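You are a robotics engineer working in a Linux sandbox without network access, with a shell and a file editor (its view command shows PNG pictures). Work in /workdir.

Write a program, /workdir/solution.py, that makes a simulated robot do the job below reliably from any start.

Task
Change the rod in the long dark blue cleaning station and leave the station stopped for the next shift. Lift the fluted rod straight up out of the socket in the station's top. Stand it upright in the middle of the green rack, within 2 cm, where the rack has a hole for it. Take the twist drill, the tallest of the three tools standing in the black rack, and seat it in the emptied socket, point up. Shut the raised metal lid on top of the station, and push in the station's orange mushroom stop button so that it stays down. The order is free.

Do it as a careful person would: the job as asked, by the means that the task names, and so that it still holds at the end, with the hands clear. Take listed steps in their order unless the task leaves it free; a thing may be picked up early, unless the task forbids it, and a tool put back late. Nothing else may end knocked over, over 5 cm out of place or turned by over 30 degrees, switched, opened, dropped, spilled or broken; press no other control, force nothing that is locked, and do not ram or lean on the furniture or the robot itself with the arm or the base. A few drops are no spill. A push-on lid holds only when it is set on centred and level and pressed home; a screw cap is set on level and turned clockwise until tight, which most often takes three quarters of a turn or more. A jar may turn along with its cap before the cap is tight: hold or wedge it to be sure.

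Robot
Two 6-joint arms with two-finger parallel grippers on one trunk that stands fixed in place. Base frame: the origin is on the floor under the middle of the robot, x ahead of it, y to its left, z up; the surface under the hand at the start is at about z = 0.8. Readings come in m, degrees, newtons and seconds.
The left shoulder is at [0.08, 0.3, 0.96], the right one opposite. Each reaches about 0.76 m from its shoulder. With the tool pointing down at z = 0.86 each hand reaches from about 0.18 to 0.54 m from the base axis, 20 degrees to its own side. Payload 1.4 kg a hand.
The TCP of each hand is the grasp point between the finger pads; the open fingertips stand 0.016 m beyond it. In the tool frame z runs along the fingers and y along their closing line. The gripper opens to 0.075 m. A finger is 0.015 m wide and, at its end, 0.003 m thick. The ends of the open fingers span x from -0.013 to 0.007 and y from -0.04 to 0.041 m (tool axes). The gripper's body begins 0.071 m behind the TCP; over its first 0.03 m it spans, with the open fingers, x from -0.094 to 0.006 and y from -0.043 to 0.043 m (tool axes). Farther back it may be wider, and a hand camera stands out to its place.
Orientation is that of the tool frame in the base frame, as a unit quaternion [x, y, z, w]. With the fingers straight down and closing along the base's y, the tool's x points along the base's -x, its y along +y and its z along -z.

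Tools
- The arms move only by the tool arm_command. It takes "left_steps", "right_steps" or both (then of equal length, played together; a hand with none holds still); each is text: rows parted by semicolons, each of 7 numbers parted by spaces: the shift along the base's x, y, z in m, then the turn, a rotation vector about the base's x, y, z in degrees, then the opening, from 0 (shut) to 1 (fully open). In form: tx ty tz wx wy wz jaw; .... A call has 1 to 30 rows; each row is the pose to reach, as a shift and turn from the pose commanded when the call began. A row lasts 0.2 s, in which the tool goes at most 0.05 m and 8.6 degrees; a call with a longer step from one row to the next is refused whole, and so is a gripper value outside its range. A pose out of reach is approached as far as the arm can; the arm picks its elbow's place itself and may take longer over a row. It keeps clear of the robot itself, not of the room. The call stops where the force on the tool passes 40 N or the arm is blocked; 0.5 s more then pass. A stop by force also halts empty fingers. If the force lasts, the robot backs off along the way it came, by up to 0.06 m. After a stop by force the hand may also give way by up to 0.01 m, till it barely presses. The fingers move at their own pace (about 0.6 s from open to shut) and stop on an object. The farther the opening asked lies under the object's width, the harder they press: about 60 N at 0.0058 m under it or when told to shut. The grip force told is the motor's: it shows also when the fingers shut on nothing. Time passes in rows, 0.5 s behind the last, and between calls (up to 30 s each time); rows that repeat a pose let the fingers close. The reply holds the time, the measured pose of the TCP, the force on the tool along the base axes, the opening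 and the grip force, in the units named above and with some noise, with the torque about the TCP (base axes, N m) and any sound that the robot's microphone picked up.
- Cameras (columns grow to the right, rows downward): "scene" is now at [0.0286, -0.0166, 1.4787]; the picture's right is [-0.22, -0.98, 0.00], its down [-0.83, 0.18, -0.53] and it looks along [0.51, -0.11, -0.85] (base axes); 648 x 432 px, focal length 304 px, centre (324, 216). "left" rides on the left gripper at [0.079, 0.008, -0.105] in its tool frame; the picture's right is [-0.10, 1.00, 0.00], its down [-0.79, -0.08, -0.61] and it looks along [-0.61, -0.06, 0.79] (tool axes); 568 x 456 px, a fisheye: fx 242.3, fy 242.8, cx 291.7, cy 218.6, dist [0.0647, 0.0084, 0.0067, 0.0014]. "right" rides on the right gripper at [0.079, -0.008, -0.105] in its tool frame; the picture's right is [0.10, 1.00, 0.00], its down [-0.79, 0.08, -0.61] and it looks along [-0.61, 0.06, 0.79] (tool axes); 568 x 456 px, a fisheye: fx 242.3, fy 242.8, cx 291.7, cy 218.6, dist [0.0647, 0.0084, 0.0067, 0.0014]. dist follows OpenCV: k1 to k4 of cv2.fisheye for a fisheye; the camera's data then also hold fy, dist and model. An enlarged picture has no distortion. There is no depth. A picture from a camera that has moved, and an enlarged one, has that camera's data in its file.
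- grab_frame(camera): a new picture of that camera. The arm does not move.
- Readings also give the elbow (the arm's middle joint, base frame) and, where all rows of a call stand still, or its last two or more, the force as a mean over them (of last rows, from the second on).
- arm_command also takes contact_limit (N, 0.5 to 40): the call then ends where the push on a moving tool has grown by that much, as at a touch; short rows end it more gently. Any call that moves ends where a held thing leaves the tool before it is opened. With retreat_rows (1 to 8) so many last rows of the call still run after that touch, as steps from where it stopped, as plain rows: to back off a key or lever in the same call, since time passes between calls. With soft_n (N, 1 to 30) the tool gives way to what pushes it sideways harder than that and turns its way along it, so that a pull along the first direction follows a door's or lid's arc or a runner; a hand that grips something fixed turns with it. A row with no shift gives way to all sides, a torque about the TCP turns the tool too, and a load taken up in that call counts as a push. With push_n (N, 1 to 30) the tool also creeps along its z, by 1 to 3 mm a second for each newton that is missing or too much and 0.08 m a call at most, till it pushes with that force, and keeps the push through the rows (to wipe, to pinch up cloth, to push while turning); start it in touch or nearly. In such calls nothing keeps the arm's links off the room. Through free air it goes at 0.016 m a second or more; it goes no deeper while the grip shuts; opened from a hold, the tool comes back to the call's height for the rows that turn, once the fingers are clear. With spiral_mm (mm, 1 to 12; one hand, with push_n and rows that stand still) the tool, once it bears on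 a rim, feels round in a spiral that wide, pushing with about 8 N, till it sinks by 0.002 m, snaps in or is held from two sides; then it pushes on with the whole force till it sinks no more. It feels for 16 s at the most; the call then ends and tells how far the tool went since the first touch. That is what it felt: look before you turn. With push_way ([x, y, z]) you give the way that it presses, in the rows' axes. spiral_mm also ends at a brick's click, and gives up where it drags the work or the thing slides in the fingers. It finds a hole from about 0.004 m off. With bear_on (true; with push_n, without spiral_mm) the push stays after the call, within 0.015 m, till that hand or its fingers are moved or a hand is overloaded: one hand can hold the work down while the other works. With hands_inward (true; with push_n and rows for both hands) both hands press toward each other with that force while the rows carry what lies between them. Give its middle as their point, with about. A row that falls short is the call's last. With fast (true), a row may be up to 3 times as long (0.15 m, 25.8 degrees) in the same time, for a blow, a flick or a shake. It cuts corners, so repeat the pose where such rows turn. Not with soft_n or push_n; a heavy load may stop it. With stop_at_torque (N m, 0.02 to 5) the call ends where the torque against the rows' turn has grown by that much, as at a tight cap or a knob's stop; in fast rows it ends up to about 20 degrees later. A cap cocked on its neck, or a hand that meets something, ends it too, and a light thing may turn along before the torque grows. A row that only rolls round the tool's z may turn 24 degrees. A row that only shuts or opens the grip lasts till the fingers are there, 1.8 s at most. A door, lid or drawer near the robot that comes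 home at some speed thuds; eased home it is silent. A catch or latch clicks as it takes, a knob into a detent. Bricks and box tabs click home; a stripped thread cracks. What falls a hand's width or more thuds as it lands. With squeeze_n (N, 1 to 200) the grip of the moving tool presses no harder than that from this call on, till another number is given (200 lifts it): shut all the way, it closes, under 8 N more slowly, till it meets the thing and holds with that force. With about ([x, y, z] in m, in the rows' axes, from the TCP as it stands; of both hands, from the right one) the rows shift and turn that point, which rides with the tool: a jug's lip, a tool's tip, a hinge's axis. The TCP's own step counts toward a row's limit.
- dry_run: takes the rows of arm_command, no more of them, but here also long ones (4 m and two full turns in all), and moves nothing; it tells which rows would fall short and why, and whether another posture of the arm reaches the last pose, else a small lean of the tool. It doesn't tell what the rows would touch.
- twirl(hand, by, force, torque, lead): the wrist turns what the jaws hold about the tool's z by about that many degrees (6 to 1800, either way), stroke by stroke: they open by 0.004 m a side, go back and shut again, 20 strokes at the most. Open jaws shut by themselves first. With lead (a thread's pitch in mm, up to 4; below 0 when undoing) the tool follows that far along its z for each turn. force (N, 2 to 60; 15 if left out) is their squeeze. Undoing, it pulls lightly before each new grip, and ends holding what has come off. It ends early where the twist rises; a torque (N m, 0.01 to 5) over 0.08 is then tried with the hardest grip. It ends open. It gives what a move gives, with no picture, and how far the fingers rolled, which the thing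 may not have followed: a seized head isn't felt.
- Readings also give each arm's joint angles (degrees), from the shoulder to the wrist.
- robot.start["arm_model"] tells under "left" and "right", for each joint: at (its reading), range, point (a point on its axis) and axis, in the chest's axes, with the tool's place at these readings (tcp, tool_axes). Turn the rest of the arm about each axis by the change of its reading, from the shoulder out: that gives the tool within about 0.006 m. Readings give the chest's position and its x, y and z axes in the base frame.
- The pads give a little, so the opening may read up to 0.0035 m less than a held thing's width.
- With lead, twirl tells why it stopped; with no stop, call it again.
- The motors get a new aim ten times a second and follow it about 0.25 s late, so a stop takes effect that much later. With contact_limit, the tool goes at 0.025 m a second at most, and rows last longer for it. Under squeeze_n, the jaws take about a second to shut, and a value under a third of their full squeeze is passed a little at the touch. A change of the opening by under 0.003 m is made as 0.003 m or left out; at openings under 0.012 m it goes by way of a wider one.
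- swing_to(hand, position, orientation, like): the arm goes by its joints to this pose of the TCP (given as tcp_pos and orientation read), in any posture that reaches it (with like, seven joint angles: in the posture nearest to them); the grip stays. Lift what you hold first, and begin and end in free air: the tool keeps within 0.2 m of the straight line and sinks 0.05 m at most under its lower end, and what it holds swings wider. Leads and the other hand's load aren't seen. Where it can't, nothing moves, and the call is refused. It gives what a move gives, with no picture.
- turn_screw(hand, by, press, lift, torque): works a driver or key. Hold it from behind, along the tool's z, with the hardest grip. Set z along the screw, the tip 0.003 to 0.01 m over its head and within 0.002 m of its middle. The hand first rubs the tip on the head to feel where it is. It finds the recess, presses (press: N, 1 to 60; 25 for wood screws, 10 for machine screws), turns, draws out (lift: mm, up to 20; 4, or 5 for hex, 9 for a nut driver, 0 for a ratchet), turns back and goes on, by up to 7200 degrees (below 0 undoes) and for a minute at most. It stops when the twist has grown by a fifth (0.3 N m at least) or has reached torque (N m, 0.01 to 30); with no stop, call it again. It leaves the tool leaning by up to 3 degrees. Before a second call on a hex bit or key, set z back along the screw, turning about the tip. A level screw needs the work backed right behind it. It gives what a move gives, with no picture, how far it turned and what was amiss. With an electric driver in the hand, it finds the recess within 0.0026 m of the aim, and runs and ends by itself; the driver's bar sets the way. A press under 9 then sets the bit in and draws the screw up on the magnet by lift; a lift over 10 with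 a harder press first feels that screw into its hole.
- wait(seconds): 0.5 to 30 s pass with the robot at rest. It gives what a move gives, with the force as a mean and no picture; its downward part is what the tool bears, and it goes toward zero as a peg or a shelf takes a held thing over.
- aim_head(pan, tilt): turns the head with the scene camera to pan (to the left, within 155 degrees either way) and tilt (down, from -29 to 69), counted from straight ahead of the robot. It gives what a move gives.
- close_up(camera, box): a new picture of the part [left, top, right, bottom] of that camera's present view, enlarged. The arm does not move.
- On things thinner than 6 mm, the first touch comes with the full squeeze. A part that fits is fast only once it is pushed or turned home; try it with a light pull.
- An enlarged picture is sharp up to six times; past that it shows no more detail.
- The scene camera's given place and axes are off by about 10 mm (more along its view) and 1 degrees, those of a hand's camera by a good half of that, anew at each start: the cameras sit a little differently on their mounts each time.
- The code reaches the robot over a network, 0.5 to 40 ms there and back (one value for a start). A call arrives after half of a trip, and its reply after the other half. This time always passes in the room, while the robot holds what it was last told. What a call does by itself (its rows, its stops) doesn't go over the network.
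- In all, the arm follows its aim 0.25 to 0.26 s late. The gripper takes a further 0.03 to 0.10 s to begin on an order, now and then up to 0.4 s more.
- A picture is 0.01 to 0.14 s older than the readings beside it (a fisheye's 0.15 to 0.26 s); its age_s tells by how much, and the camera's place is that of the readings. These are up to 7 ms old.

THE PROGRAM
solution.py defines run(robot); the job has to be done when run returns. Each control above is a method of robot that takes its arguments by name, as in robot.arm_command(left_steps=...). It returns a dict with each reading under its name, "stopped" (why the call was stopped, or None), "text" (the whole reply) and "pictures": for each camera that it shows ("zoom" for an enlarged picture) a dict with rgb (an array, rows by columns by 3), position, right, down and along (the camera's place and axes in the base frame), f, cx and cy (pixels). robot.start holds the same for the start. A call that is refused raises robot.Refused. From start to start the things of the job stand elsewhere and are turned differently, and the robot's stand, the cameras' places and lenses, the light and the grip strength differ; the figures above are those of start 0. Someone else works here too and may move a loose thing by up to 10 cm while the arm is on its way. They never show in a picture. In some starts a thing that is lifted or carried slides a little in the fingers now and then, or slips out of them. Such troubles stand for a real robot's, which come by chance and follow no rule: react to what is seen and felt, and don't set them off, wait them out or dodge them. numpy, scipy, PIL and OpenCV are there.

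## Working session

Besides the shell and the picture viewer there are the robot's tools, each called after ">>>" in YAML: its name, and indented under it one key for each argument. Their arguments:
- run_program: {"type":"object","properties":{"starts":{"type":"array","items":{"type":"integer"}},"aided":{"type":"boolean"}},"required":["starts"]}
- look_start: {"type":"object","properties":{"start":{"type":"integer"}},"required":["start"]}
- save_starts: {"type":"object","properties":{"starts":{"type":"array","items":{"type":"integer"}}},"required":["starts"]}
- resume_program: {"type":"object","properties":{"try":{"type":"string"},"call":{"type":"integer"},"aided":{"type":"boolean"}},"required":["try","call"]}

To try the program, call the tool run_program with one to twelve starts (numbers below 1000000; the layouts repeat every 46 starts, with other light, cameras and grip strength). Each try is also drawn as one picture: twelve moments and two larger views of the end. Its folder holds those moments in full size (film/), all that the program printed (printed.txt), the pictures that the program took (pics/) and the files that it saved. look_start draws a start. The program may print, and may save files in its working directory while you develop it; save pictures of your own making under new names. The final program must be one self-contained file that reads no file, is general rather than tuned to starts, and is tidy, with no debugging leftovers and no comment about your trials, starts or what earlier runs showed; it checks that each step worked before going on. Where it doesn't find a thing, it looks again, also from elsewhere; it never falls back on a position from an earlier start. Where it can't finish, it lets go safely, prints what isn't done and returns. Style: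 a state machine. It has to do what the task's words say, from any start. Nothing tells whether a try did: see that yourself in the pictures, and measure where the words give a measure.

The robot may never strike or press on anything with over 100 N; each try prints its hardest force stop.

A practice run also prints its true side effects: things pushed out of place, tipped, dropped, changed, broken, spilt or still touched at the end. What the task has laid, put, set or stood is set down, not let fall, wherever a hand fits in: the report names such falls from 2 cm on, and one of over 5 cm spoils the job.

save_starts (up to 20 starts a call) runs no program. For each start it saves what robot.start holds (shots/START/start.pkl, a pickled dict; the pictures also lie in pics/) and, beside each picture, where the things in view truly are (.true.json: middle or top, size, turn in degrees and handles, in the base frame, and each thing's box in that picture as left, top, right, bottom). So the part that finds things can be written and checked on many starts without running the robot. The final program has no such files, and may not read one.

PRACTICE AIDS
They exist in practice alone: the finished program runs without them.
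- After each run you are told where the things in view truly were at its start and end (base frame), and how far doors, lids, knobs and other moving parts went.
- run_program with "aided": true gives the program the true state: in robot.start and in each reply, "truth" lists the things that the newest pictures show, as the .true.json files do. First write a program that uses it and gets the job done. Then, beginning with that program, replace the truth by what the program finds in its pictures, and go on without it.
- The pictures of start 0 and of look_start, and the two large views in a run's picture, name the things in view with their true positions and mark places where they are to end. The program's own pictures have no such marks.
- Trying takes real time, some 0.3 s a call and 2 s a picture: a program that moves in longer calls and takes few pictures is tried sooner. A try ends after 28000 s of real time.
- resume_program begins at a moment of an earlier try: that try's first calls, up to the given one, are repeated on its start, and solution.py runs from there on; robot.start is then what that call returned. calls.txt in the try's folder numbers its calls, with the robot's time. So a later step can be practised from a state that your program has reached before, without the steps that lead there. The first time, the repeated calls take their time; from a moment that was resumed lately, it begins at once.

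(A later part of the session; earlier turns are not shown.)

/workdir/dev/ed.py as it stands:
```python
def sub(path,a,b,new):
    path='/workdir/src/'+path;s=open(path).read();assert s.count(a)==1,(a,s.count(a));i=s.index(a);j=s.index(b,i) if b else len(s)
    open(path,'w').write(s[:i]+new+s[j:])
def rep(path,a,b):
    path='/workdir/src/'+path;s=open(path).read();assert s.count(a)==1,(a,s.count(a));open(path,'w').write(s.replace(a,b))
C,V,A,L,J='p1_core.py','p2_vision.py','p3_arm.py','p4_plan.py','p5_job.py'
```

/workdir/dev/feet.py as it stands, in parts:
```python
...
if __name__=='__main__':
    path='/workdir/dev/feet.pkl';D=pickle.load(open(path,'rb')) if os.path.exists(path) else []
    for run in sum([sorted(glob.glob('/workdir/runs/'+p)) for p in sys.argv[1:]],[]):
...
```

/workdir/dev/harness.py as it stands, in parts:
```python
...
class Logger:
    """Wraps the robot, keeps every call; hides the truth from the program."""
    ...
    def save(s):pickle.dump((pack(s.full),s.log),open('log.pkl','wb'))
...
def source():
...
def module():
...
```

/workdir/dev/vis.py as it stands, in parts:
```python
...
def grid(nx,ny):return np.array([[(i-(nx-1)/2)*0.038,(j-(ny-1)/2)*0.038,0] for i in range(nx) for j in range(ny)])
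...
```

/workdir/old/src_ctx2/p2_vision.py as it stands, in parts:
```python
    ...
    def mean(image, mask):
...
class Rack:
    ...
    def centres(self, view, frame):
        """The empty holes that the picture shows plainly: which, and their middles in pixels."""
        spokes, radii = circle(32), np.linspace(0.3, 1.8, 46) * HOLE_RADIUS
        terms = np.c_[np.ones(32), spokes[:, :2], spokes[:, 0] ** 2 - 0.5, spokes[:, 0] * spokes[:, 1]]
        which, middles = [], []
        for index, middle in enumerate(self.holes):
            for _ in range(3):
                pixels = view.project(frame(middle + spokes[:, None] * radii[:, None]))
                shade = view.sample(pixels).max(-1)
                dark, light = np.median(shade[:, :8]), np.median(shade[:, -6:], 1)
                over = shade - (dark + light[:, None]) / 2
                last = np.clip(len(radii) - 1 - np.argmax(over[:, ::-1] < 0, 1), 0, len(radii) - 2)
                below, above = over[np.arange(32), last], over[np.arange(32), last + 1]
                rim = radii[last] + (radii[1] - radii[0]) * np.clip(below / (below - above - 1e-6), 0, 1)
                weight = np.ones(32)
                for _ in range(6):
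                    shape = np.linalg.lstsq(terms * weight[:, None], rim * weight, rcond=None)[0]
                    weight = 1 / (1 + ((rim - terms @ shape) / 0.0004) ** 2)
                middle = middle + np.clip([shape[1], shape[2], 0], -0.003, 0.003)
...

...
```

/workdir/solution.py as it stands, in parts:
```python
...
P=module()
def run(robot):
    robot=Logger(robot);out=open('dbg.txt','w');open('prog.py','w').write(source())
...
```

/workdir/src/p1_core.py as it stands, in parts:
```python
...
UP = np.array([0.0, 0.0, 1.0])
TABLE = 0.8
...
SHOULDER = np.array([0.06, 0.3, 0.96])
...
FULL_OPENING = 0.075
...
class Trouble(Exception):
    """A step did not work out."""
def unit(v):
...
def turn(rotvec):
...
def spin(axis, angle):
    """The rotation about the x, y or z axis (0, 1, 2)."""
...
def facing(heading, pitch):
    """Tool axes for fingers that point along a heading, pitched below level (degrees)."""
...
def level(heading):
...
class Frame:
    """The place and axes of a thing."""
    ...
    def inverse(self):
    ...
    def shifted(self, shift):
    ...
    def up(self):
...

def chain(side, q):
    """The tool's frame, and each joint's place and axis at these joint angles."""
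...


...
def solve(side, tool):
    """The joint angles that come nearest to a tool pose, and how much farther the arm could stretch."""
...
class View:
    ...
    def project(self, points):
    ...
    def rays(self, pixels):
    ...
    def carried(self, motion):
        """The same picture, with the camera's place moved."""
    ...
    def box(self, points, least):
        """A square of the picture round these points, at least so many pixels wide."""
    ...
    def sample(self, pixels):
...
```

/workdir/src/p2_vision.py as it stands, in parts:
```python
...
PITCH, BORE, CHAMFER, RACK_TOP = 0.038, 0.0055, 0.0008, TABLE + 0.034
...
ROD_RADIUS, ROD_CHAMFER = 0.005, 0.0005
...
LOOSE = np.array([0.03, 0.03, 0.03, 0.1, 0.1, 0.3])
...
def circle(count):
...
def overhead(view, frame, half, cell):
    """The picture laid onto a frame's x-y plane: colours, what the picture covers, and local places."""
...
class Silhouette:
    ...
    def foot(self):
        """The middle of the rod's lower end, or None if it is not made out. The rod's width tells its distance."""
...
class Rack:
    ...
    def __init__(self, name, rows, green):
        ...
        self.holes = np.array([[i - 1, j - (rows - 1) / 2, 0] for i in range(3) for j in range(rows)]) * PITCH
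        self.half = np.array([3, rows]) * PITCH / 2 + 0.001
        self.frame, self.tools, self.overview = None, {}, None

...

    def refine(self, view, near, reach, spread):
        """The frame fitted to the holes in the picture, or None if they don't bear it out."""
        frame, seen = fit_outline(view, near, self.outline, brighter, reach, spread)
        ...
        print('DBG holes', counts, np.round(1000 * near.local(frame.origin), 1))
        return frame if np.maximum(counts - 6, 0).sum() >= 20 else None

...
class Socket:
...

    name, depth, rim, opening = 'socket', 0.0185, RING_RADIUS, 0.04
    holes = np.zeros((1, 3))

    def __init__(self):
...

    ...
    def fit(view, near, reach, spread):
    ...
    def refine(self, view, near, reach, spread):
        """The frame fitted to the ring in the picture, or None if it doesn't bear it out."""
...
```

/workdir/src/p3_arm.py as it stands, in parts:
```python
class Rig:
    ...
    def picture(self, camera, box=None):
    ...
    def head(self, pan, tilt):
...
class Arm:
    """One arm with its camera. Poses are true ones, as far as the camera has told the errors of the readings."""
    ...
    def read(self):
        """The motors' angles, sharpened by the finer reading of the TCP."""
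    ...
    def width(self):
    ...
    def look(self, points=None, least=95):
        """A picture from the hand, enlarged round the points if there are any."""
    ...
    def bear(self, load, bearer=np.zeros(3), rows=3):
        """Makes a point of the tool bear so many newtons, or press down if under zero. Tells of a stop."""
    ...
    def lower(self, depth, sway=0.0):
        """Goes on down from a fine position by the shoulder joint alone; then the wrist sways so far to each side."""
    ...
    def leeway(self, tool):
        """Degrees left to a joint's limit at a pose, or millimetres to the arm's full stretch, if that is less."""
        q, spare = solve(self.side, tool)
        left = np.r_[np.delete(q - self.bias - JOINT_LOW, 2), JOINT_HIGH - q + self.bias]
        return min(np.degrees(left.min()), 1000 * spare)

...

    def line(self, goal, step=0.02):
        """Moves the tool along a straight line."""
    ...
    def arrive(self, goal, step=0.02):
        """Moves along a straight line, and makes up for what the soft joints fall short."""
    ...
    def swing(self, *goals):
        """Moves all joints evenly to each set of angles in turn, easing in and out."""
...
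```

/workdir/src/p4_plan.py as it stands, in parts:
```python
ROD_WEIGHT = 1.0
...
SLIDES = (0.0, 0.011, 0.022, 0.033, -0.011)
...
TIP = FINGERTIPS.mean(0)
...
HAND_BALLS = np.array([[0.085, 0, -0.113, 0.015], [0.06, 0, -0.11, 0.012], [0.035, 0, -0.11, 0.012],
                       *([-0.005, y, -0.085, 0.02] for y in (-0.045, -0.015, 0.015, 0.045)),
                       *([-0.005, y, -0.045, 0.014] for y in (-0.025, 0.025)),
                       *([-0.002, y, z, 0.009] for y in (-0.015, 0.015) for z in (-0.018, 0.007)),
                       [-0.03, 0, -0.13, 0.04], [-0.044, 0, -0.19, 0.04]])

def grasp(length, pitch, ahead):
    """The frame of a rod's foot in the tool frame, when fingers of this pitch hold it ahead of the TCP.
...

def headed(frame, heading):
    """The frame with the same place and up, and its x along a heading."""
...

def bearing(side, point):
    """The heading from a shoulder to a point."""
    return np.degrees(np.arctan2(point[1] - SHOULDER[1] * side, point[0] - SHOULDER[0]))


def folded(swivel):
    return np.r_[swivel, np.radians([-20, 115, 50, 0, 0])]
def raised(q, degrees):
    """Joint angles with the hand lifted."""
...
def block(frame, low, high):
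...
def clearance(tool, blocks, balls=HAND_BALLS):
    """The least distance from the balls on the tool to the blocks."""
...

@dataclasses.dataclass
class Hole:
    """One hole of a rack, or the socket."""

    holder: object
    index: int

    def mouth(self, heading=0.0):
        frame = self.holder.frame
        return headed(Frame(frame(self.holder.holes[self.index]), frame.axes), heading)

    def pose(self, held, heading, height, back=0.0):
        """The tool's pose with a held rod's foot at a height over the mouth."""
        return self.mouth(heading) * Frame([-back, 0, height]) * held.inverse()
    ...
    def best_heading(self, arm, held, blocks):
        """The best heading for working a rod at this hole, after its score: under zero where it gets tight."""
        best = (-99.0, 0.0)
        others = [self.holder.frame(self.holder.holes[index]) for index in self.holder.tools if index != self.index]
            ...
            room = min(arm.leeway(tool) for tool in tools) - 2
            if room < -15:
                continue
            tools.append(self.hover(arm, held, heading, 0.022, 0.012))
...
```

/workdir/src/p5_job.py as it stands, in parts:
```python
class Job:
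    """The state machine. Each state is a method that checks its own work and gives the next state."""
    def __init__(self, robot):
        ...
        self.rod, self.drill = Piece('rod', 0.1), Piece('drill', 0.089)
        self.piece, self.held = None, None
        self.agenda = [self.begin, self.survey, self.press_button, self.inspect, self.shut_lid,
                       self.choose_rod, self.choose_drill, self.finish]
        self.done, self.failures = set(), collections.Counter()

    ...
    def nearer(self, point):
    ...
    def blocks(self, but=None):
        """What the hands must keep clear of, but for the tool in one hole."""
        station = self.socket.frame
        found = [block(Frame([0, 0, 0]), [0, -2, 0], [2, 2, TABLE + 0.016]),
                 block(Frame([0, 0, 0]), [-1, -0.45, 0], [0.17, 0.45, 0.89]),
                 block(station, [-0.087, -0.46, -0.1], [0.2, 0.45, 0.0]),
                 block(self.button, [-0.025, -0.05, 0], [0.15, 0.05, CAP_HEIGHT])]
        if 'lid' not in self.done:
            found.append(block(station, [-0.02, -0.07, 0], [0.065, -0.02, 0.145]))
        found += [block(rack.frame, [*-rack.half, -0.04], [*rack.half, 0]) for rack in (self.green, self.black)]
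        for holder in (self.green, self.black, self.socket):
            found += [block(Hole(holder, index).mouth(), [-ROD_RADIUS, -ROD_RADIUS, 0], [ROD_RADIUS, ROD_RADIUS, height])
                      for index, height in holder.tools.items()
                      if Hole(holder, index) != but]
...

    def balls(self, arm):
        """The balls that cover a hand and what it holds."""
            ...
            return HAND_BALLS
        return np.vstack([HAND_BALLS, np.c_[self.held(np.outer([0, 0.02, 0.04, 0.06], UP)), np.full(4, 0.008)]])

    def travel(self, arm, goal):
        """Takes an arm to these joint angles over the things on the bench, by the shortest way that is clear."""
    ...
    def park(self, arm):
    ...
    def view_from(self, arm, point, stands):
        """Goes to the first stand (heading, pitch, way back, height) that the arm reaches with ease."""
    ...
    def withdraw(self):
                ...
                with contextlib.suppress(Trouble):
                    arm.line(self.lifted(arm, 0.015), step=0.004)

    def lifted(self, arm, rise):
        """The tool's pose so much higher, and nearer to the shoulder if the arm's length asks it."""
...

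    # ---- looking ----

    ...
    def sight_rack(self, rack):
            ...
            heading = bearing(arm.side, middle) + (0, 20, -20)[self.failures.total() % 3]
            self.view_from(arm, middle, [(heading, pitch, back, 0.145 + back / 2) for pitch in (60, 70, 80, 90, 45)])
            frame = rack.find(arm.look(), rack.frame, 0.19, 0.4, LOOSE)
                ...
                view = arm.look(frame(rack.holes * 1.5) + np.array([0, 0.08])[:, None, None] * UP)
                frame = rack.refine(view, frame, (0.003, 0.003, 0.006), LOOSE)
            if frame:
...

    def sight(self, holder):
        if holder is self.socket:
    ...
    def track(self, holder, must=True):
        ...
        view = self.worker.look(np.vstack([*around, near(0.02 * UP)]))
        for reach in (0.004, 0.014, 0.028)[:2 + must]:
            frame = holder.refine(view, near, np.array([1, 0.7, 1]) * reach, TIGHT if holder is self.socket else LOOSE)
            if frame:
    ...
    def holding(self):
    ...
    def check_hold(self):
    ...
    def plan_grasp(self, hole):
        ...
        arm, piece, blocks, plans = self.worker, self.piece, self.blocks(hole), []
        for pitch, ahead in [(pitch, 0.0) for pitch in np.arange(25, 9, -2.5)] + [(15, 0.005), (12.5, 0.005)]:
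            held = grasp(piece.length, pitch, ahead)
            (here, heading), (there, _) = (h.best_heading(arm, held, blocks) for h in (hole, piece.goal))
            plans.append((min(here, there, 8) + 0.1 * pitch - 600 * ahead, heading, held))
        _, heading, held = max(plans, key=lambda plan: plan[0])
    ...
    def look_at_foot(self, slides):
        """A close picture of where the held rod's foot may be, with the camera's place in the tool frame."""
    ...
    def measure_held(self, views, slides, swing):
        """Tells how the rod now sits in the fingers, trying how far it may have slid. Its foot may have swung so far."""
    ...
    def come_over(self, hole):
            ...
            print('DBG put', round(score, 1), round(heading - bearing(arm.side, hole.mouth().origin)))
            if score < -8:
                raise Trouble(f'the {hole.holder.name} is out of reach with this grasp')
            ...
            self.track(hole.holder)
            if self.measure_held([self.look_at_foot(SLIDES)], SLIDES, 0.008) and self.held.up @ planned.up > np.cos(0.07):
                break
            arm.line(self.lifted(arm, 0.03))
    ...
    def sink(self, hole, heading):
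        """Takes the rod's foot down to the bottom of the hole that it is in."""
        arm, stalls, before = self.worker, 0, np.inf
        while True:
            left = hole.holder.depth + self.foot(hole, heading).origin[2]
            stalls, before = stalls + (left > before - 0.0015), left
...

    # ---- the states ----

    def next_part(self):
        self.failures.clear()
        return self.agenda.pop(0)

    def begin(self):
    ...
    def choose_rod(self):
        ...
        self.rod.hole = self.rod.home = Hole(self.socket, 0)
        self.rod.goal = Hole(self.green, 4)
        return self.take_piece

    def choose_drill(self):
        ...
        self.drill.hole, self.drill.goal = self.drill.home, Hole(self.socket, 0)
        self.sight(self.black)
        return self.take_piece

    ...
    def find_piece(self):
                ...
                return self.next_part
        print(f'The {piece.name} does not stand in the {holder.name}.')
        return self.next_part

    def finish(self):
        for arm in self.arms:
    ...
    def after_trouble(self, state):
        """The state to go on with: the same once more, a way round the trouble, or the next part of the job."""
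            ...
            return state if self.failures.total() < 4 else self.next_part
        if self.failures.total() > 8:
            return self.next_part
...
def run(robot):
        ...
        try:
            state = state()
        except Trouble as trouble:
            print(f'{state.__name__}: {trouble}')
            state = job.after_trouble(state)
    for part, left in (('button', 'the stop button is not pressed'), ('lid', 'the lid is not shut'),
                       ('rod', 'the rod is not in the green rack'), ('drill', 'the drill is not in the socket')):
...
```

```bash
cd /workdir/dev; cat > /tmp/e2.py <<'EOF'
import sys; sys.path.insert(0,'/workdir/dev')
from ed import *
# ---- fixes
rep(A,'''"""Degrees left to a joint's limit at a pose, or millimetres to the arm's full stretch, if that is less."""''',
      '''"""Degrees left to a joint's limit at a pose, or the like measure of what is left to the arm's full stretch."""''')
rep(A,"return min(np.degrees(left.min()), 1000 * spare)","return min(np.degrees(left.min()), 600 * spare)")
rep(A,'''    def line(self, goal''','''    def drawn_in(self, tool):
        """A pose brought so much nearer to the shoulder as the arm's length asks."""
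        for _ in range(2):
            short = max(0.002 - solve(self.side, tool)[1], 0)
            tool = tool.shifted(-short * level(bearing(self.side, tool.origin)))
        return tool

    def lifted(self, rise):
        return self.drawn_in(self.tool().shifted(rise * UP))

    def line(self, goal''')
sub(L,'def bearing(','def folded','')
rep(C,'''def chain(side, q):''','''def bearing(side, point):
    """The heading from a shoulder to a point."""
    return np.degrees(np.arctan2(point[1] - SHOULDER[1] * side, point[0] - SHOULDER[0]))


def chain(side, q):''')
sub(J,'    def lifted(self','    # ---- looking','')
s=open('/workdir/src/'+J).read().replace('self.lifted(arm, ','arm.lifted(');open('/workdir/src/'+J,'w').write(s)
rep(L,'''            if room < -15:
                continue''','''            if room < -12:
                best = max(best, (room, heading))
                continue''')
rep(L,"best = (-99.0, 0.0)","best = (-np.inf, 0.0)")
rep(J,"for pitch, ahead in [(pitch, 0.0) for pitch in np.arange(25, 9, -2.5)] + [(15, 0.005), (12.5, 0.005)]:","for pitch, ahead in itertools.product(np.arange(25, 12, -2.5), (0.0, 0.005)):")
rep(J,"+ 0.1 * pitch - 600 * ahead","+ 0.1 * pitch - 300 * ahead")
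rep(J,'''        for _ in range(3):
            planned = self.held''','''        for measured in range(3):
            planned = self.held''')
rep(J,"            if score < -8:","            if measured and score < -8:")
rep(J,"SLIDES, 0.008) and self.held.up @ planned.up > np.cos(0.07):","SLIDES, 0.008)\n                    and self.held.up @ planned.up > np.cos(0.07) and score > -8):")
rep(J,"if self.measure_held([self.look_at_foot(SLIDES)]","if (self.measure_held([self.look_at_foot(SLIDES)]")
rep(J,'''        for reach in (0.004, 0.014, 0.028)[:2 + must]:
            frame = holder.refine(view, near, np.array([1, 0.7, 1]) * reach,''','''        for reach in ((0.004, 0.007, 0.003), (0.014, 0.012, 0.012), (0.028, 0.02, 0.028))[:2 + must]:
            frame = holder.refine(view, near, reach,''')
rep(J,'''        arm, stalls, before = self.worker, 0, np.inf
''','''        arm, stalls, before = self.worker, 0, np.inf
        arm.lower(np.clip(self.foot(hole, heading).origin[2] + 0.009, 0, 0.005))
''')
rep(V,'''    def refine(self, view, near, reach, spread):
        """The frame fitted to the holes in the picture, or None if they don't bear it out."""''','''    def refine(self, view, near, reach, spread, whole=False):
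        """The frame fitted to the holes in the picture, or None if they don't bear it out, or the whole of it if asked."""''')
rep(V,'''        return frame if np.maximum(counts - 6, 0).sum() >= 20 else None''','''        grid = counts.reshape(3, -1)
        if whole and min(*grid[[0, -1]].max(1), *grid[:, [0, -1]].max(0)) < 6:
            return None
        return frame if np.maximum(counts - 6, 0).sum() >= 20 else None''')
rep(J,"frame = rack.refine(view, frame, (0.003, 0.003, 0.006), LOOSE)","frame = rack.refine(view, frame, (0.003, 0.003, 0.006), LOOSE, whole=True)")
rep(J,"self.view_from(arm, middle, [(heading, pitch, back, 0.145 + back / 2) for pitch in (60, 70, 80, 90, 45)])",
"""self.view_from(arm, middle, [(heading, pitch, back + more, 0.145 + back / 2) for pitch, more in (
                (62, 0.01), (70, 0), (80, 0), (90, 0), (52, 0.05), (44, 0.09), (36, 0.15))])""")
# ---- recovery
open('/workdir/src/p2_vision.py','a').write('''

class Scan:
    """Enlarged pictures of the bench from the head, laid side by side onto the table's plane."""

    cell = 0.00125

    def __init__(self, views, frame, half):
        total, cover = 0.0, 1e-6
        for view in views:
            colour, seen, local = overhead(view, frame, half, self.cell)
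            total, cover = total + np.log(colour + 15) * seen[..., None], cover + seen[..., None]
        self.shade = ndimage.gaussian_filter(total / cover, (0.8, 0.8, 0))
        self.places, self.eye = frame(local), views[0].camera.origin

    def novelty(self, before):
        """From 0 to 1, how plainly each place shows a thing that an earlier scan did not."""
        def spread(shade, size):
            return ndimage.minimum_filter(shade, (size, size, 1)), ndimage.maximum_filter(shade, (size, size, 1))

        shade = self.shade - np.median(self.shade - before.shade, (0, 1))
        (low, high), (dark, bright) = spread(before.shade, 3), spread(shade, 9)
        change = np.maximum(low - shade, shade - high).max(-1)
        return np.clip(np.minimum(change / 0.12, (bright - dark).max(-1) / 0.25) - 1, 0, 1)

    def new_bars(self, before):
        """The ends of the long things that an earlier scan did not show, the plainest first."""
        novelty = self.novelty(before)
        labels, _ = ndimage.label(ndimage.gaussian_filter(novelty, 3) > 0.12)
        sizes = np.bincount(labels.ravel(), novelty.ravel() * (labels.ravel() > 0))
        bars = []
        for label in np.argsort(-sizes)[:4]:
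            points = self.places[(labels == label) & (novelty > 0.3)]
            if sizes[label] > 50:
                middle = points.mean(0)
                way = np.linalg.svd(points - middle, full_matrices=False)[2][0]
                bars.append(middle + np.outer(np.percentile((points - middle) @ way, [0.5, 99.5]), way))
        return [ends for ends in bars if 0.04 < np.linalg.norm(ends[1] - ends[0]) < 0.17]

    def room(self, front):
        """How far each place lies from all that is not bare table, which reaches no farther than x = front."""
        slope = np.hypot(*(ndimage.gaussian_filter(self.shade, (1.5, 1.5, 0), order=order)
                           for order in ((1, 0, 0), (0, 1, 0)))).max(-1)
        edges = ndimage.binary_dilation(slope > 0.045, iterations=4, border_value=1)
        labels, _ = ndimage.label(~edges & (self.places[..., 0] < front))
        return ndimage.distance_transform_edt(labels == 1 + np.bincount(labels.ravel())[1:].argmax()) * self.cell


def fit_bar(view, ends, reach):
    """Fits a lying rod to a picture, within reach of where its ends are thought to be.

    Gives how plainly it shows, its ends, and how much more fluted its second half is than its first.
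    """
    cell, middle, length = 0.0005, ends.mean(0), np.linalg.norm(ends[1] - ends[0])
    way, sight = (ends[1] - ends[0]) / length, unit(middle - view.camera.origin)
    normal = unit(sight - (sight @ way) * way)
    shown = int((length + ROD_RADIUS * abs(sight @ way) / (sight @ normal)) / cell)
    along, across = (np.arange(-half, half, cell) for half in (shown * cell / 2 + reach + 0.012, reach + 0.012))
    off = np.hypot(np.maximum(np.abs(along)[:, None], 0), across) / reach
    fits = []
    for angle in np.radians(np.arange(-6, 6.1, 1.5)):
        lengthwise = turn(angle * normal) @ way
        plane = middle + along[:, None, None] * lengthwise + across[:, None] * np.cross(normal, lengthwise)
        shade = np.log(view.sample(view.project(plane)) + 15)
        streaks = np.linalg.norm(ndimage.gaussian_filter(shade, (2, 1, 0), order=(0, 1, 0)), axis=-1)
        streaks = ndimage.uniform_filter1d(np.sqrt(streaks), 21, axis=1)
        band = streaks - 0.5 * np.maximum(np.roll(streaks, 21, 1), np.roll(streaks, -21, 1))
        beyond = ndimage.uniform_filter1d(streaks, 16, axis=0)
        score = (ndimage.uniform_filter1d(band, shown, axis=0)
                 - 0.15 * sum(np.roll(beyond, side * (shown // 2 + 10), 0) for side in (-1, 1)))
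        score = (score - 0.03 * off ** 2) * (off < 1)
        row, column = np.unravel_index(score.argmax(), score.shape)
        core = shade[row - shown * 4 // 10:row + shown * 4 // 10, column - 7:column + 8]
        ripple = np.linalg.norm(ndimage.gaussian_filter(core, (1.5, 0.7, 0), order=(1, 0, 0)), axis=-1).mean(1)
        first, _, second = (np.median(part) for part in np.array_split(ripple, 3))
        found = plane[row, column] + np.outer([-0.5, 0.5], lengthwise) * length
        scale = (middle - view.camera.origin)[2] / (plane[row, column] - view.camera.origin)[2]
        fits.append((score[row, column], found + (scale - 1) * (plane[row, column] - view.camera.origin),
                     np.log(second / first)))
    return max(fits, key=lambda fit: fit[0])
''')
sub(L,'def grasp(','def headed','''def pinch(pitch, ahead, height):
    """The frame of a rod's foot in the tool frame, when fingers of this pitch hold it so high and ahead of the TCP."""
    axes = facing(0, pitch).T
    return Frame(ahead * UP - height * axes[:, 2], axes)


def grasp(length, pitch, ahead):
    """The pinch for working at holes: so far below the rod's top as leaves the camera room over the bench."""
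    hang = -pinch(pitch, ahead, 0.0).local(HAND_BALLS[0, :3])[2]
    return pinch(pitch, ahead, np.clip(hang + 0.0255, 0.06, length - 0.012))


def lying(foot, tip):
    """The frame of a rod that lies or leans: at its foot, with z along it and x downward."""
    along = unit(tip - foot)
    aside = unit(np.cross(UP, along))
    return Frame(foot, np.array([np.cross(aside, along), aside, along]).T)


def shallow(pitch):
    """How far ahead of the TCP the fingers meet a rod that lies on what their tips touch."""
    return TIP[2] + (0.007 * abs(np.sin(np.radians(pitch))) - ROD_RADIUS) / np.cos(np.radians(pitch))


def ease(arm, tool, blocks, opening):
    """How easily an arm holds a pose with the fingertips on the ground: under zero where it gets tight."""
    room = arm.leeway(tool) - 2
    if room < -6:
        return room
    fingers = np.array([[0, y * (opening + 0.004), z, 0.006] for y in (-0.5, 0.5) for z in (-0.02, -0.005, 0.01)])
    return min(room, 10, 1000 * clearance(tool, blocks, HAND_BALLS[HAND_BALLS[:, 2] < -0.03]),
               1000 * clearance(tool.shifted(0.026 * UP), blocks, fingers))


''')
rep(J,'''        self.piece, self.held = None, None
''','''        self.piece, self.held = None, None
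        self.before, self.guesses = None, []
''')
rep(J,'''    def balls(self, arm):''','''    def ground(self, point):
        """The height of the surface under a point."""
        for holder in (self.socket, self.green, self.black):
            local = holder.frame.local(point)[:2]
            if (holder.low < local).all() and (local < holder.high).all():
                return holder.frame(np.r_[local, 0])[2]
        return (self.green.frame.origin[2] + self.black.frame.origin[2]) / 2 + TABLE - RACK_TOP

    def balls(self, arm):''')
rep(V,"        self.half = np.array([3, rows]) * PITCH / 2 + 0.001\n","        self.high = np.array([3, rows]) * PITCH / 2 + 0.001\n        self.low = -self.high\n")
rep(V,"    holes = np.zeros((1, 3))\n","    holes, low, high = np.zeros((1, 3)), np.array([-0.087, -0.46]), np.array([0.2, 0.45])\n")
rep(J,"                 block(station, [-0.087, -0.46, -0.1], [0.2, 0.45, 0.0]),\n","")
rep(J,"        station = self.socket.frame\n","")
rep(J,"block(station, [-0.02,","block(self.socket.frame, [-0.02,")
rep(J,'''        found += [block(rack.frame, [*-rack.half, -0.04], [*rack.half, 0]) for rack in (self.green, self.black)]
        for holder in (self.green, self.black, self.socket):
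''','''        for holder in (self.green, self.black, self.socket):
            found.append(block(holder.frame, [*holder.low, -0.1], [*holder.high, 0]))
''')
rep(J,"self.held(np.outer([0, 0.02, 0.04, 0.06], UP)), np.full(4, 0.008)]","self.held(np.linspace(0, self.piece.length * UP, 6)), np.full(6, 0.008)]")
rep(J,'''    def sight(self, holder):''','''    def scan(self):
        """Looks at the whole bench with the head, with both arms out of the way."""
        for arm in self.arms:
            self.park(arm)
        middle = Frame([0.59, self.socket.frame.origin[1] - 0.1, TABLE]) if self.before is None else self.before.frame
        wide = self.rig.head(np.degrees(np.arctan2(middle.origin[1], 0.55)), 52)
        corners = np.array([[x, y, 0] for x in (-0.21, 0.21) for y in (-0.19, 0.19)])
        tiles = [wide.box(middle(corners + [x, y, 0]), 100) for x in (-0.2, 0.2) for y in (-0.36, 0, 0.36)]
        return Scan([self.rig.picture('scene', box) for box in tiles], middle, (0.4, 0.54))

    def sight(self, holder):''')
rep(V,"self.places, self.eye = frame(local), views[0].camera.origin","self.frame, self.places, self.eye = frame, frame(local), views[0].camera.origin")
rep(J,'''    # ---- the states ----
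''','''    # ---- picking up a rod that has fallen ----

    def head_error(self):
        """The shift from where the head sees the racks to where the working hand sees them."""
        return np.mean([rack.frame.origin - rack.overview[1].origin for rack in (self.green, self.black)], 0)

    def ways_to_lie(self, eye, rays):
        """The ends of the piece for each way in which it could lie or lean with them on two rays, the likeliest first."""
        ways = []
        for floor, rise in itertools.product([self.ground(point) for point in (
                np.zeros(3), self.green.frame.origin, self.black.frame.origin, self.socket.frame.origin)],
                np.arange(-6, 7) * 0.012):
            heights = floor + ROD_RADIUS + np.maximum([rise, -rise], 0)
            ends = eye + rays * ((heights - eye[2]) / rays[:, 2])[:, None]
            middle, length = ends.mean(0), np.linalg.norm(ends[1] - ends[0])
            rests = ends[heights.argmin()] if rise else middle
            doubt = abs(length - self.piece.length - 0.003) + 0.006 * (rise != 0)
            if abs(self.ground(rests) - floor) < 0.003 and self.ground(middle) < middle[2] + 0.004:
                ways.append((doubt, middle + (ends - middle) * self.piece.length / length))
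        ways.sort(key=lambda way: way[0])
        return [way for way in ways if way[0] < ways[0][0] + 0.014][:6]

    def plan_fetch(self, ends, arms):
        """The best way to pick up the piece that lies from foot to tip."""
        length, blocks, setter = self.piece.length, self.blocks(), self.nearer(self.socket.frame.origin)
        flat = abs(ends[0, 2] - ends[1, 2]) < 0.008
        flip = Frame(length * UP, spin(0, np.pi))
        holds = [(pinch(pitch, shallow(pitch), height) * end, -abs(height / length - 0.5) * 4 + pitch / 40, False)
                 for pitch in (20, 0, -15, -30, -45, -55, -62, -70) for end in (Frame(np.zeros(3)), flip)
                 for height in np.linspace(0.018, length - 0.018, 5)]
        for pitch in (25, 20, 16, 12.5) if flat and setter in arms else ():
            held = grasp(length, pitch, shallow(pitch))
            there = self.piece.goal.best_heading(setter, held, blocks)[0]
            holds += [(held, 5 + min(there, 8) / 2, True)] if there > -2 else []
        plans = []
        for held, worth, final in holds:
            grip = lying(*ends)(held.local(TIP)[2] * UP)
            for arm, askew, roll in itertools.product([setter] if final else arms, (0, 20, -20, 38, -38), (0, 15, -15, 28, -28)):
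                bar = lying(*(grip + (ends - grip) @ spin(2, np.radians(askew)).T))
                tool = bar * Frame(np.zeros(3), spin(2, np.radians(roll))) * held.inverse()
                opening = 0.036 + 0.03 * np.tan(np.radians(abs(askew)))
                score = ease(arm, tool, blocks, opening)
                score += 3 * min(score, 0) + worth - abs(askew) / 9 - abs(roll) / 7 - (arm is not setter)
                plans.append(Fetch(score, arm, tool, held, opening, final and self.ground(grip) > grip[2] - 0.01))
        plan = max(plans, key=lambda plan: plan.score)
        print('DBG fetch', round(plan.score, 1), plan.arm.name, plan.final, np.round(plan.tool.origin, 3), np.round(plan.held.origin * 1000),
              np.round(plan.held.up, 2), round(plan.opening, 3), np.round(np.degrees(solve(plan.arm.side, plan.tool)[0])))
        if plan.score < -20:
            raise Trouble(f'the {self.piece.name} lies out of reach')
        return plan

    def sight_bar(self, plan, ways, rise, reach):
        """Looks at the lying piece from over a planned grasp. Gives its ends, and how fluted the second one is."""
        arm = plan.arm
        rise = max(rise, rise + 0.04 + ways[0][1][:, 2].max() - plan.tool(HAND_BALLS[0, :3])[2])
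        self.travel(arm, arm.reach(arm.drawn_in(plan.tool.shifted(rise * UP))))
        arm.grip(FULL_OPENING)
        view = arm.look(np.vstack([ends[:, None] + circle(8) * (reach + 0.01) for _, ends in ways]))
        fits = [(doubt, *fit_bar(view, ends, reach)) for doubt, ends in ways]
        print('DBG bars', [(round(1000 * d), round(float(s), 3), round(1000 * (e[1, 2] - e[0, 2])), round(float(f), 2)) for d, s, e, f in fits])
        _, score, ends, fluted = max(fits, key=lambda fit: fit[1] - 3 * fit[0])
        print('DBG bar', np.round(ends, 3).tolist())
        if score < 0.05:
            raise Trouble(f'the {self.piece.name} was not made out where it lies')
        return ends, fluted

    def plan_lay(self):
        """The tool's pose for laying the held piece on the bare table, such that it can then be taken by the right end."""
        arm, setter, length, blocks = self.worker, self.nearer(self.socket.frame.origin), self.piece.length, self.blocks()
        room = self.before.room(self.socket.frame([*self.socket.low, 0])[0] - 0.02)
        final, plans = grasp(length, 16, shallow(16)), []
        spots = np.argwhere(room[::24, ::24] > 0.04) * 24
        for spot, heading in itertools.product(spots, range(0, 360, 20)):
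            cells = spot + np.outer([-0.5, 0.5], level(heading)[:2]) * length / Scan.cell
            free = ndimage.map_coordinates(room, cells.T, order=0).min()
            middle = self.before.places[tuple(spot)] + self.head_error()
            middle[2] = self.ground(middle) + ROD_RADIUS
            ends = middle + np.outer([-0.5, 0.5], level(heading)) * length
            if free < 0.025 or setter.leeway(lying(*ends) * final.inverse()) < -40:
                continue
            again = ease(setter, lying(*ends) * final.inverse(), blocks, 0.036)
            for rise in np.arange(-3, 4) * 0.015:
                tool = lying(*(ends + np.outer(np.maximum([rise, -rise], 0), UP))) * self.held.inverse()
                score = ease(arm, tool, blocks, 0.02)
                plans.append((score + 3 * min(score, 0) + again - 80 * abs(rise) + 100 * min(free, 0.08), tool))
        if not plans:
            raise Trouble('there is no room on the table')
        score, tool = max(plans, key=lambda plan: plan[0])
        print('DBG lay', round(score, 1), np.round((tool * self.held)([[0, 0, 0], [0, 0, length]]), 3).tolist(), np.round(np.degrees(solve(arm.side, tool)[0])))
        return tool

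    def let_go(self):
        """Lowers the held piece onto what is under it, and opens the fingers."""
        arm = self.worker
        lowest = arm.tool()(np.vstack([self.held(np.outer([0, self.piece.length], UP)), TIP]))
        drop = min(point[2] - ROD_RADIUS - self.ground(point) for point in lowest)
        down = arm.tool().shifted(-drop * UP)
        arm.line(down.shifted(min(drop, 0.012) * UP), step=0.012)
        arm.line(down.shifted(-0.006 * UP), step=0.004)
        arm.bear(0.0)
        arm.grip(0.016)
        self.held = None
        arm.grip(0.03)
        arm.line(arm.lifted(0.05), step=0.008)

    # ---- the states ----
''')
open('/workdir/src/p4_plan.py','a').write('''

@dataclasses.dataclass
class Fetch:
    """A way to pick up a lying rod. It is final if the rod can go into its hole in this grasp."""

    score: float
    arm: Arm
    tool: Frame
    held: Frame
    opening: float
    final: bool
''')
rep(J,'''        self.rod.goal = Hole(self.green, 4)
''','''        self.rod.goal = Hole(self.green, 4)
        self.before = self.scan()
''')
rep(J,'''        self.sight(self.black)
        return self.take_piece''','''        self.worker, self.before = self.nearer(self.socket.frame.origin), self.scan()
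        self.sight(self.black)
        return self.take_piece''')
sub(J,'''        print(f'The {piece.name} does not stand''','    def finish','''        return self.seek_piece

    def seek_piece(self):
        """Looks with the head where the piece has got to."""
        self.worker = self.nearer(self.socket.frame.origin)
        scan, error = self.scan(), self.head_error()
        bars = scan.new_bars(self.before)
        print('DBG new', np.round(bars, 3).tolist())
        if not bars:
            raise Trouble(f'the {self.piece.name} was not found on the bench')
        ends = bars[self.failures['fetch_piece'] // 2 % len(bars)]
        view = self.rig.picture('scene', self.rig.picture('scene').box(ends[:, None] + circle(8) * 0.03, 70))
        ways = self.ways_to_lie(scan.eye + error, ends - scan.eye)
        if not ways:
            raise Trouble(f'it is not clear how the {self.piece.name} lies')
        _, _, self.fluted = fit_bar(view.carried(Frame(error)), ways[0][1], 0.008)
        print('DBG ways', round(self.fluted, 2), [(round(1000 * d), np.round(e, 3).tolist()) for d, e in ways[:2]])
        self.guesses = ways
        return self.fetch_piece

    def fetch_piece(self):
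        """Picks the piece up from where it lies."""
        ways, fluted = self.guesses, self.fluted
        plan = self.plan_fetch(ways[0][1][::1 if fluted > 0 else -1], self.arms)
        arm = self.worker = plan.arm
        for rise, reach in ((0.08, 0.04), (0.04, 0.02)):
            ends, more = self.sight_bar(plan, ways, rise, reach)
            ways, fluted = [(0.0, ends)], fluted + more
            plan = self.plan_fetch(ends[::1 if fluted > 0 else -1], [arm])
        arm.grip(plan.opening)
        self.travel(arm, arm.reach(arm.drawn_in(plan.tool.shifted(0.04 * UP))))
        arm.arrive(arm.drawn_in(plan.tool.shifted(0.018 * UP)), step=0.008)
        arm.line(plan.tool.shifted(-0.01 * UP), step=0.004)
        print('DBG touch', np.round(1000 * (arm.tool().origin - plan.tool.origin), 1))
        arm.grip(0.0)
        print('DBG pinch', arm.width(), np.round(1000 * (arm.tool().origin - plan.tool.origin), 1))
        if not self.holding():
            arm.grip(plan.opening)
            raise Trouble(f'the fingers missed the {self.piece.name}')
        self.held, arm.load, arm.bearer = plan.held, ROD_WEIGHT, np.zeros(3)
        arm.swing(arm.reach(arm.lifted(0.015)))
        arm.line(arm.lifted(0.06), step=0.012)
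        self.check_hold()
        return self.set_piece if plan.final else self.lay_piece

    def lay_piece(self):
        """Lays the piece on the table, for a fresh grasp."""
        arm = self.worker
        if self.failures['lay_piece'] < 2:
            tool = self.plan_lay()
            self.travel(arm, arm.reach(arm.drawn_in(tool.shifted(0.05 * UP))))
            arm.arrive(tool.shifted(0.025 * UP), step=0.01)
        self.let_go()
        return self.seek_piece

''')
sub(J,'''        if self.failures.total() > 8:''','def run(','''        if self.held and state in (self.take_piece, self.set_piece):
            return self.put_back if state == self.set_piece and self.failures['set_piece'] % 2 == 0 else self.set_piece
        if self.held:
            return self.lay_piece
        return self.seek_piece if state in (self.fetch_piece, self.lay_piece) else self.find_piece

    def step(self, state):
        """Runs a state and gives the next one. A part of the job that takes too many is given up."""
        self.steps += 1
        if self.steps > (44 if self.held else 36):
            return self.next_part()
        try:
            return state()
        except Trouble as trouble:
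            print(f'{state.__name__}: {trouble}')
            return self.after_trouble(state)


''')
sub(J,'''        try:
            state = state()''','    for part, left','''        state = job.step(state)
''')
rep(J,"        self.failures.clear()\n","        self.failures.clear()\n        self.steps = 0\n")
rep(J,"self.done, self.failures = set(), collections.Counter()","self.done, self.failures, self.steps = set(), collections.Counter(), 0")
EOF
python3 /tmp/e2.py && python3 -c "import walk"
cat > wrapper.py <<'EOF'
import sys; sys.path.insert(0,'/workdir/dev')
from harness import *
import traceback, builtins
P=module()
def run(robot):
    robot=Logger(robot);out=open('dbg.txt','w');src=source()
    extra=open('/workdir/dev/inject.py').read() if os.path.exists('/workdir/dev/inject.py') else ''
    exec(extra,P.__dict__);open('prog.py','w').write(src+'\n\n'+extra)
    def pr(*a):
        builtins.print(len(robot.log),*a,file=out,flush=True)
        if not str(a[0]).startswith('DBG'):builtins.print(*a)
    P.print=pr
    try: P.run(robot)
    except Exception as e: traceback.print_exc(file=out);out.flush();print('EXC',repr(e))
    finally: robot.save()
EOF
cp wrapper.py ../solution.py
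cat > inject_drop.py <<'EOF'
# practice only: lets the piece go once at a chance moment of its carry
_init,_play=Job.__init__,Arm.play
def _i(s,robot):
    _init(s,robot);s.rig.job=s
    s.rng=np.random.default_rng(int(robot.start['pictures']['scene']['rgb'].sum())%100000+SALT)
    s.when={n:int(s.rng.choice([4,5,5,6,6,7,8,9,10])) for n in('rod','drill')};s.count=collections.Counter()
def _p(a,aims):
    j=a.rig.job
    if j.held and j.piece.name in j.when:
        j.count[j.piece.name]+=1
        if j.count[j.piece.name]==j.when[j.piece.name]:
            _play(a,aims[:int(j.rng.integers(1,len(aims)+1))]);a.opening=0.016;_play(a,[a.aim]*5);a.opening=0.0
            _play(a,[raised(a.aim,1)]*5)
            print('DBG INJECTED',j.piece.name,j.count[j.piece.name],np.round(a.tool().origin,3))
            j.held,a.load=None,0.0
            raise Trouble('injected drop')
    return _play(a,aims)
Job.__init__,Arm.play=_i,_p
SALT=0
EOF
cp inject_drop.py inject.py; cat feet.py | head -20
```

```text
# collects the arguments of vision functions by replaying runs with their own program
import sys,types,io,contextlib
from harness import *
def own(run):
    m=types.ModuleType('old');sys.modules['old']=m;exec(compile(open(run+'/prog.py').read(),run+'/prog.py','exec'),m.__dict__);m.print=lambda *a:None;return m
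def plain(view):return dict(rgb=view.rgb.astype(np.uint8),position=view.camera.origin,right=view.camera.axes[:,0],down=view.camera.axes[:,1],along=view.camera.axes[:,2],f=view.focal[0],fy=view.focal[1],cx=view.centre[0]+.5,cy=view.centre[1]+.5,**({} if view.bulge is None else dict(model='fisheye',dist=view.bulge)))
if __name__=='__main__':
    path='/workdir/dev/feet.pkl';D=pickle.load(open(path,'rb')) if os.path.exists(path) else []
    for run in sum([sorted(glob.glob('/workdir/runs/'+p)) for p in sys.argv[1:]],[]):
        if any(d['run']==os.path.basename(run) for d in D):continue
        m=own(run);r=Replay(run)
        if not hasattr(m,'fit_foot'):continue
        of=m.fit_foot
        def ff(view,foot,play,*a):
            out=of(view,foot,play,*a)
            p=plain(view);p['rgb']=cv2.imencode('.png',p['rgb'])[1]
            D.append(dict(run=os.path.basename(run),i=r.i,pic=p,foot=(foot.origin,foot.axes),play=play,old=getattr(out,'origin',out)));return out
        m.fit_foot=ff
        try:m.run(r)
        except (End,Exception) as e:print(run,repr(e)[:80])
```

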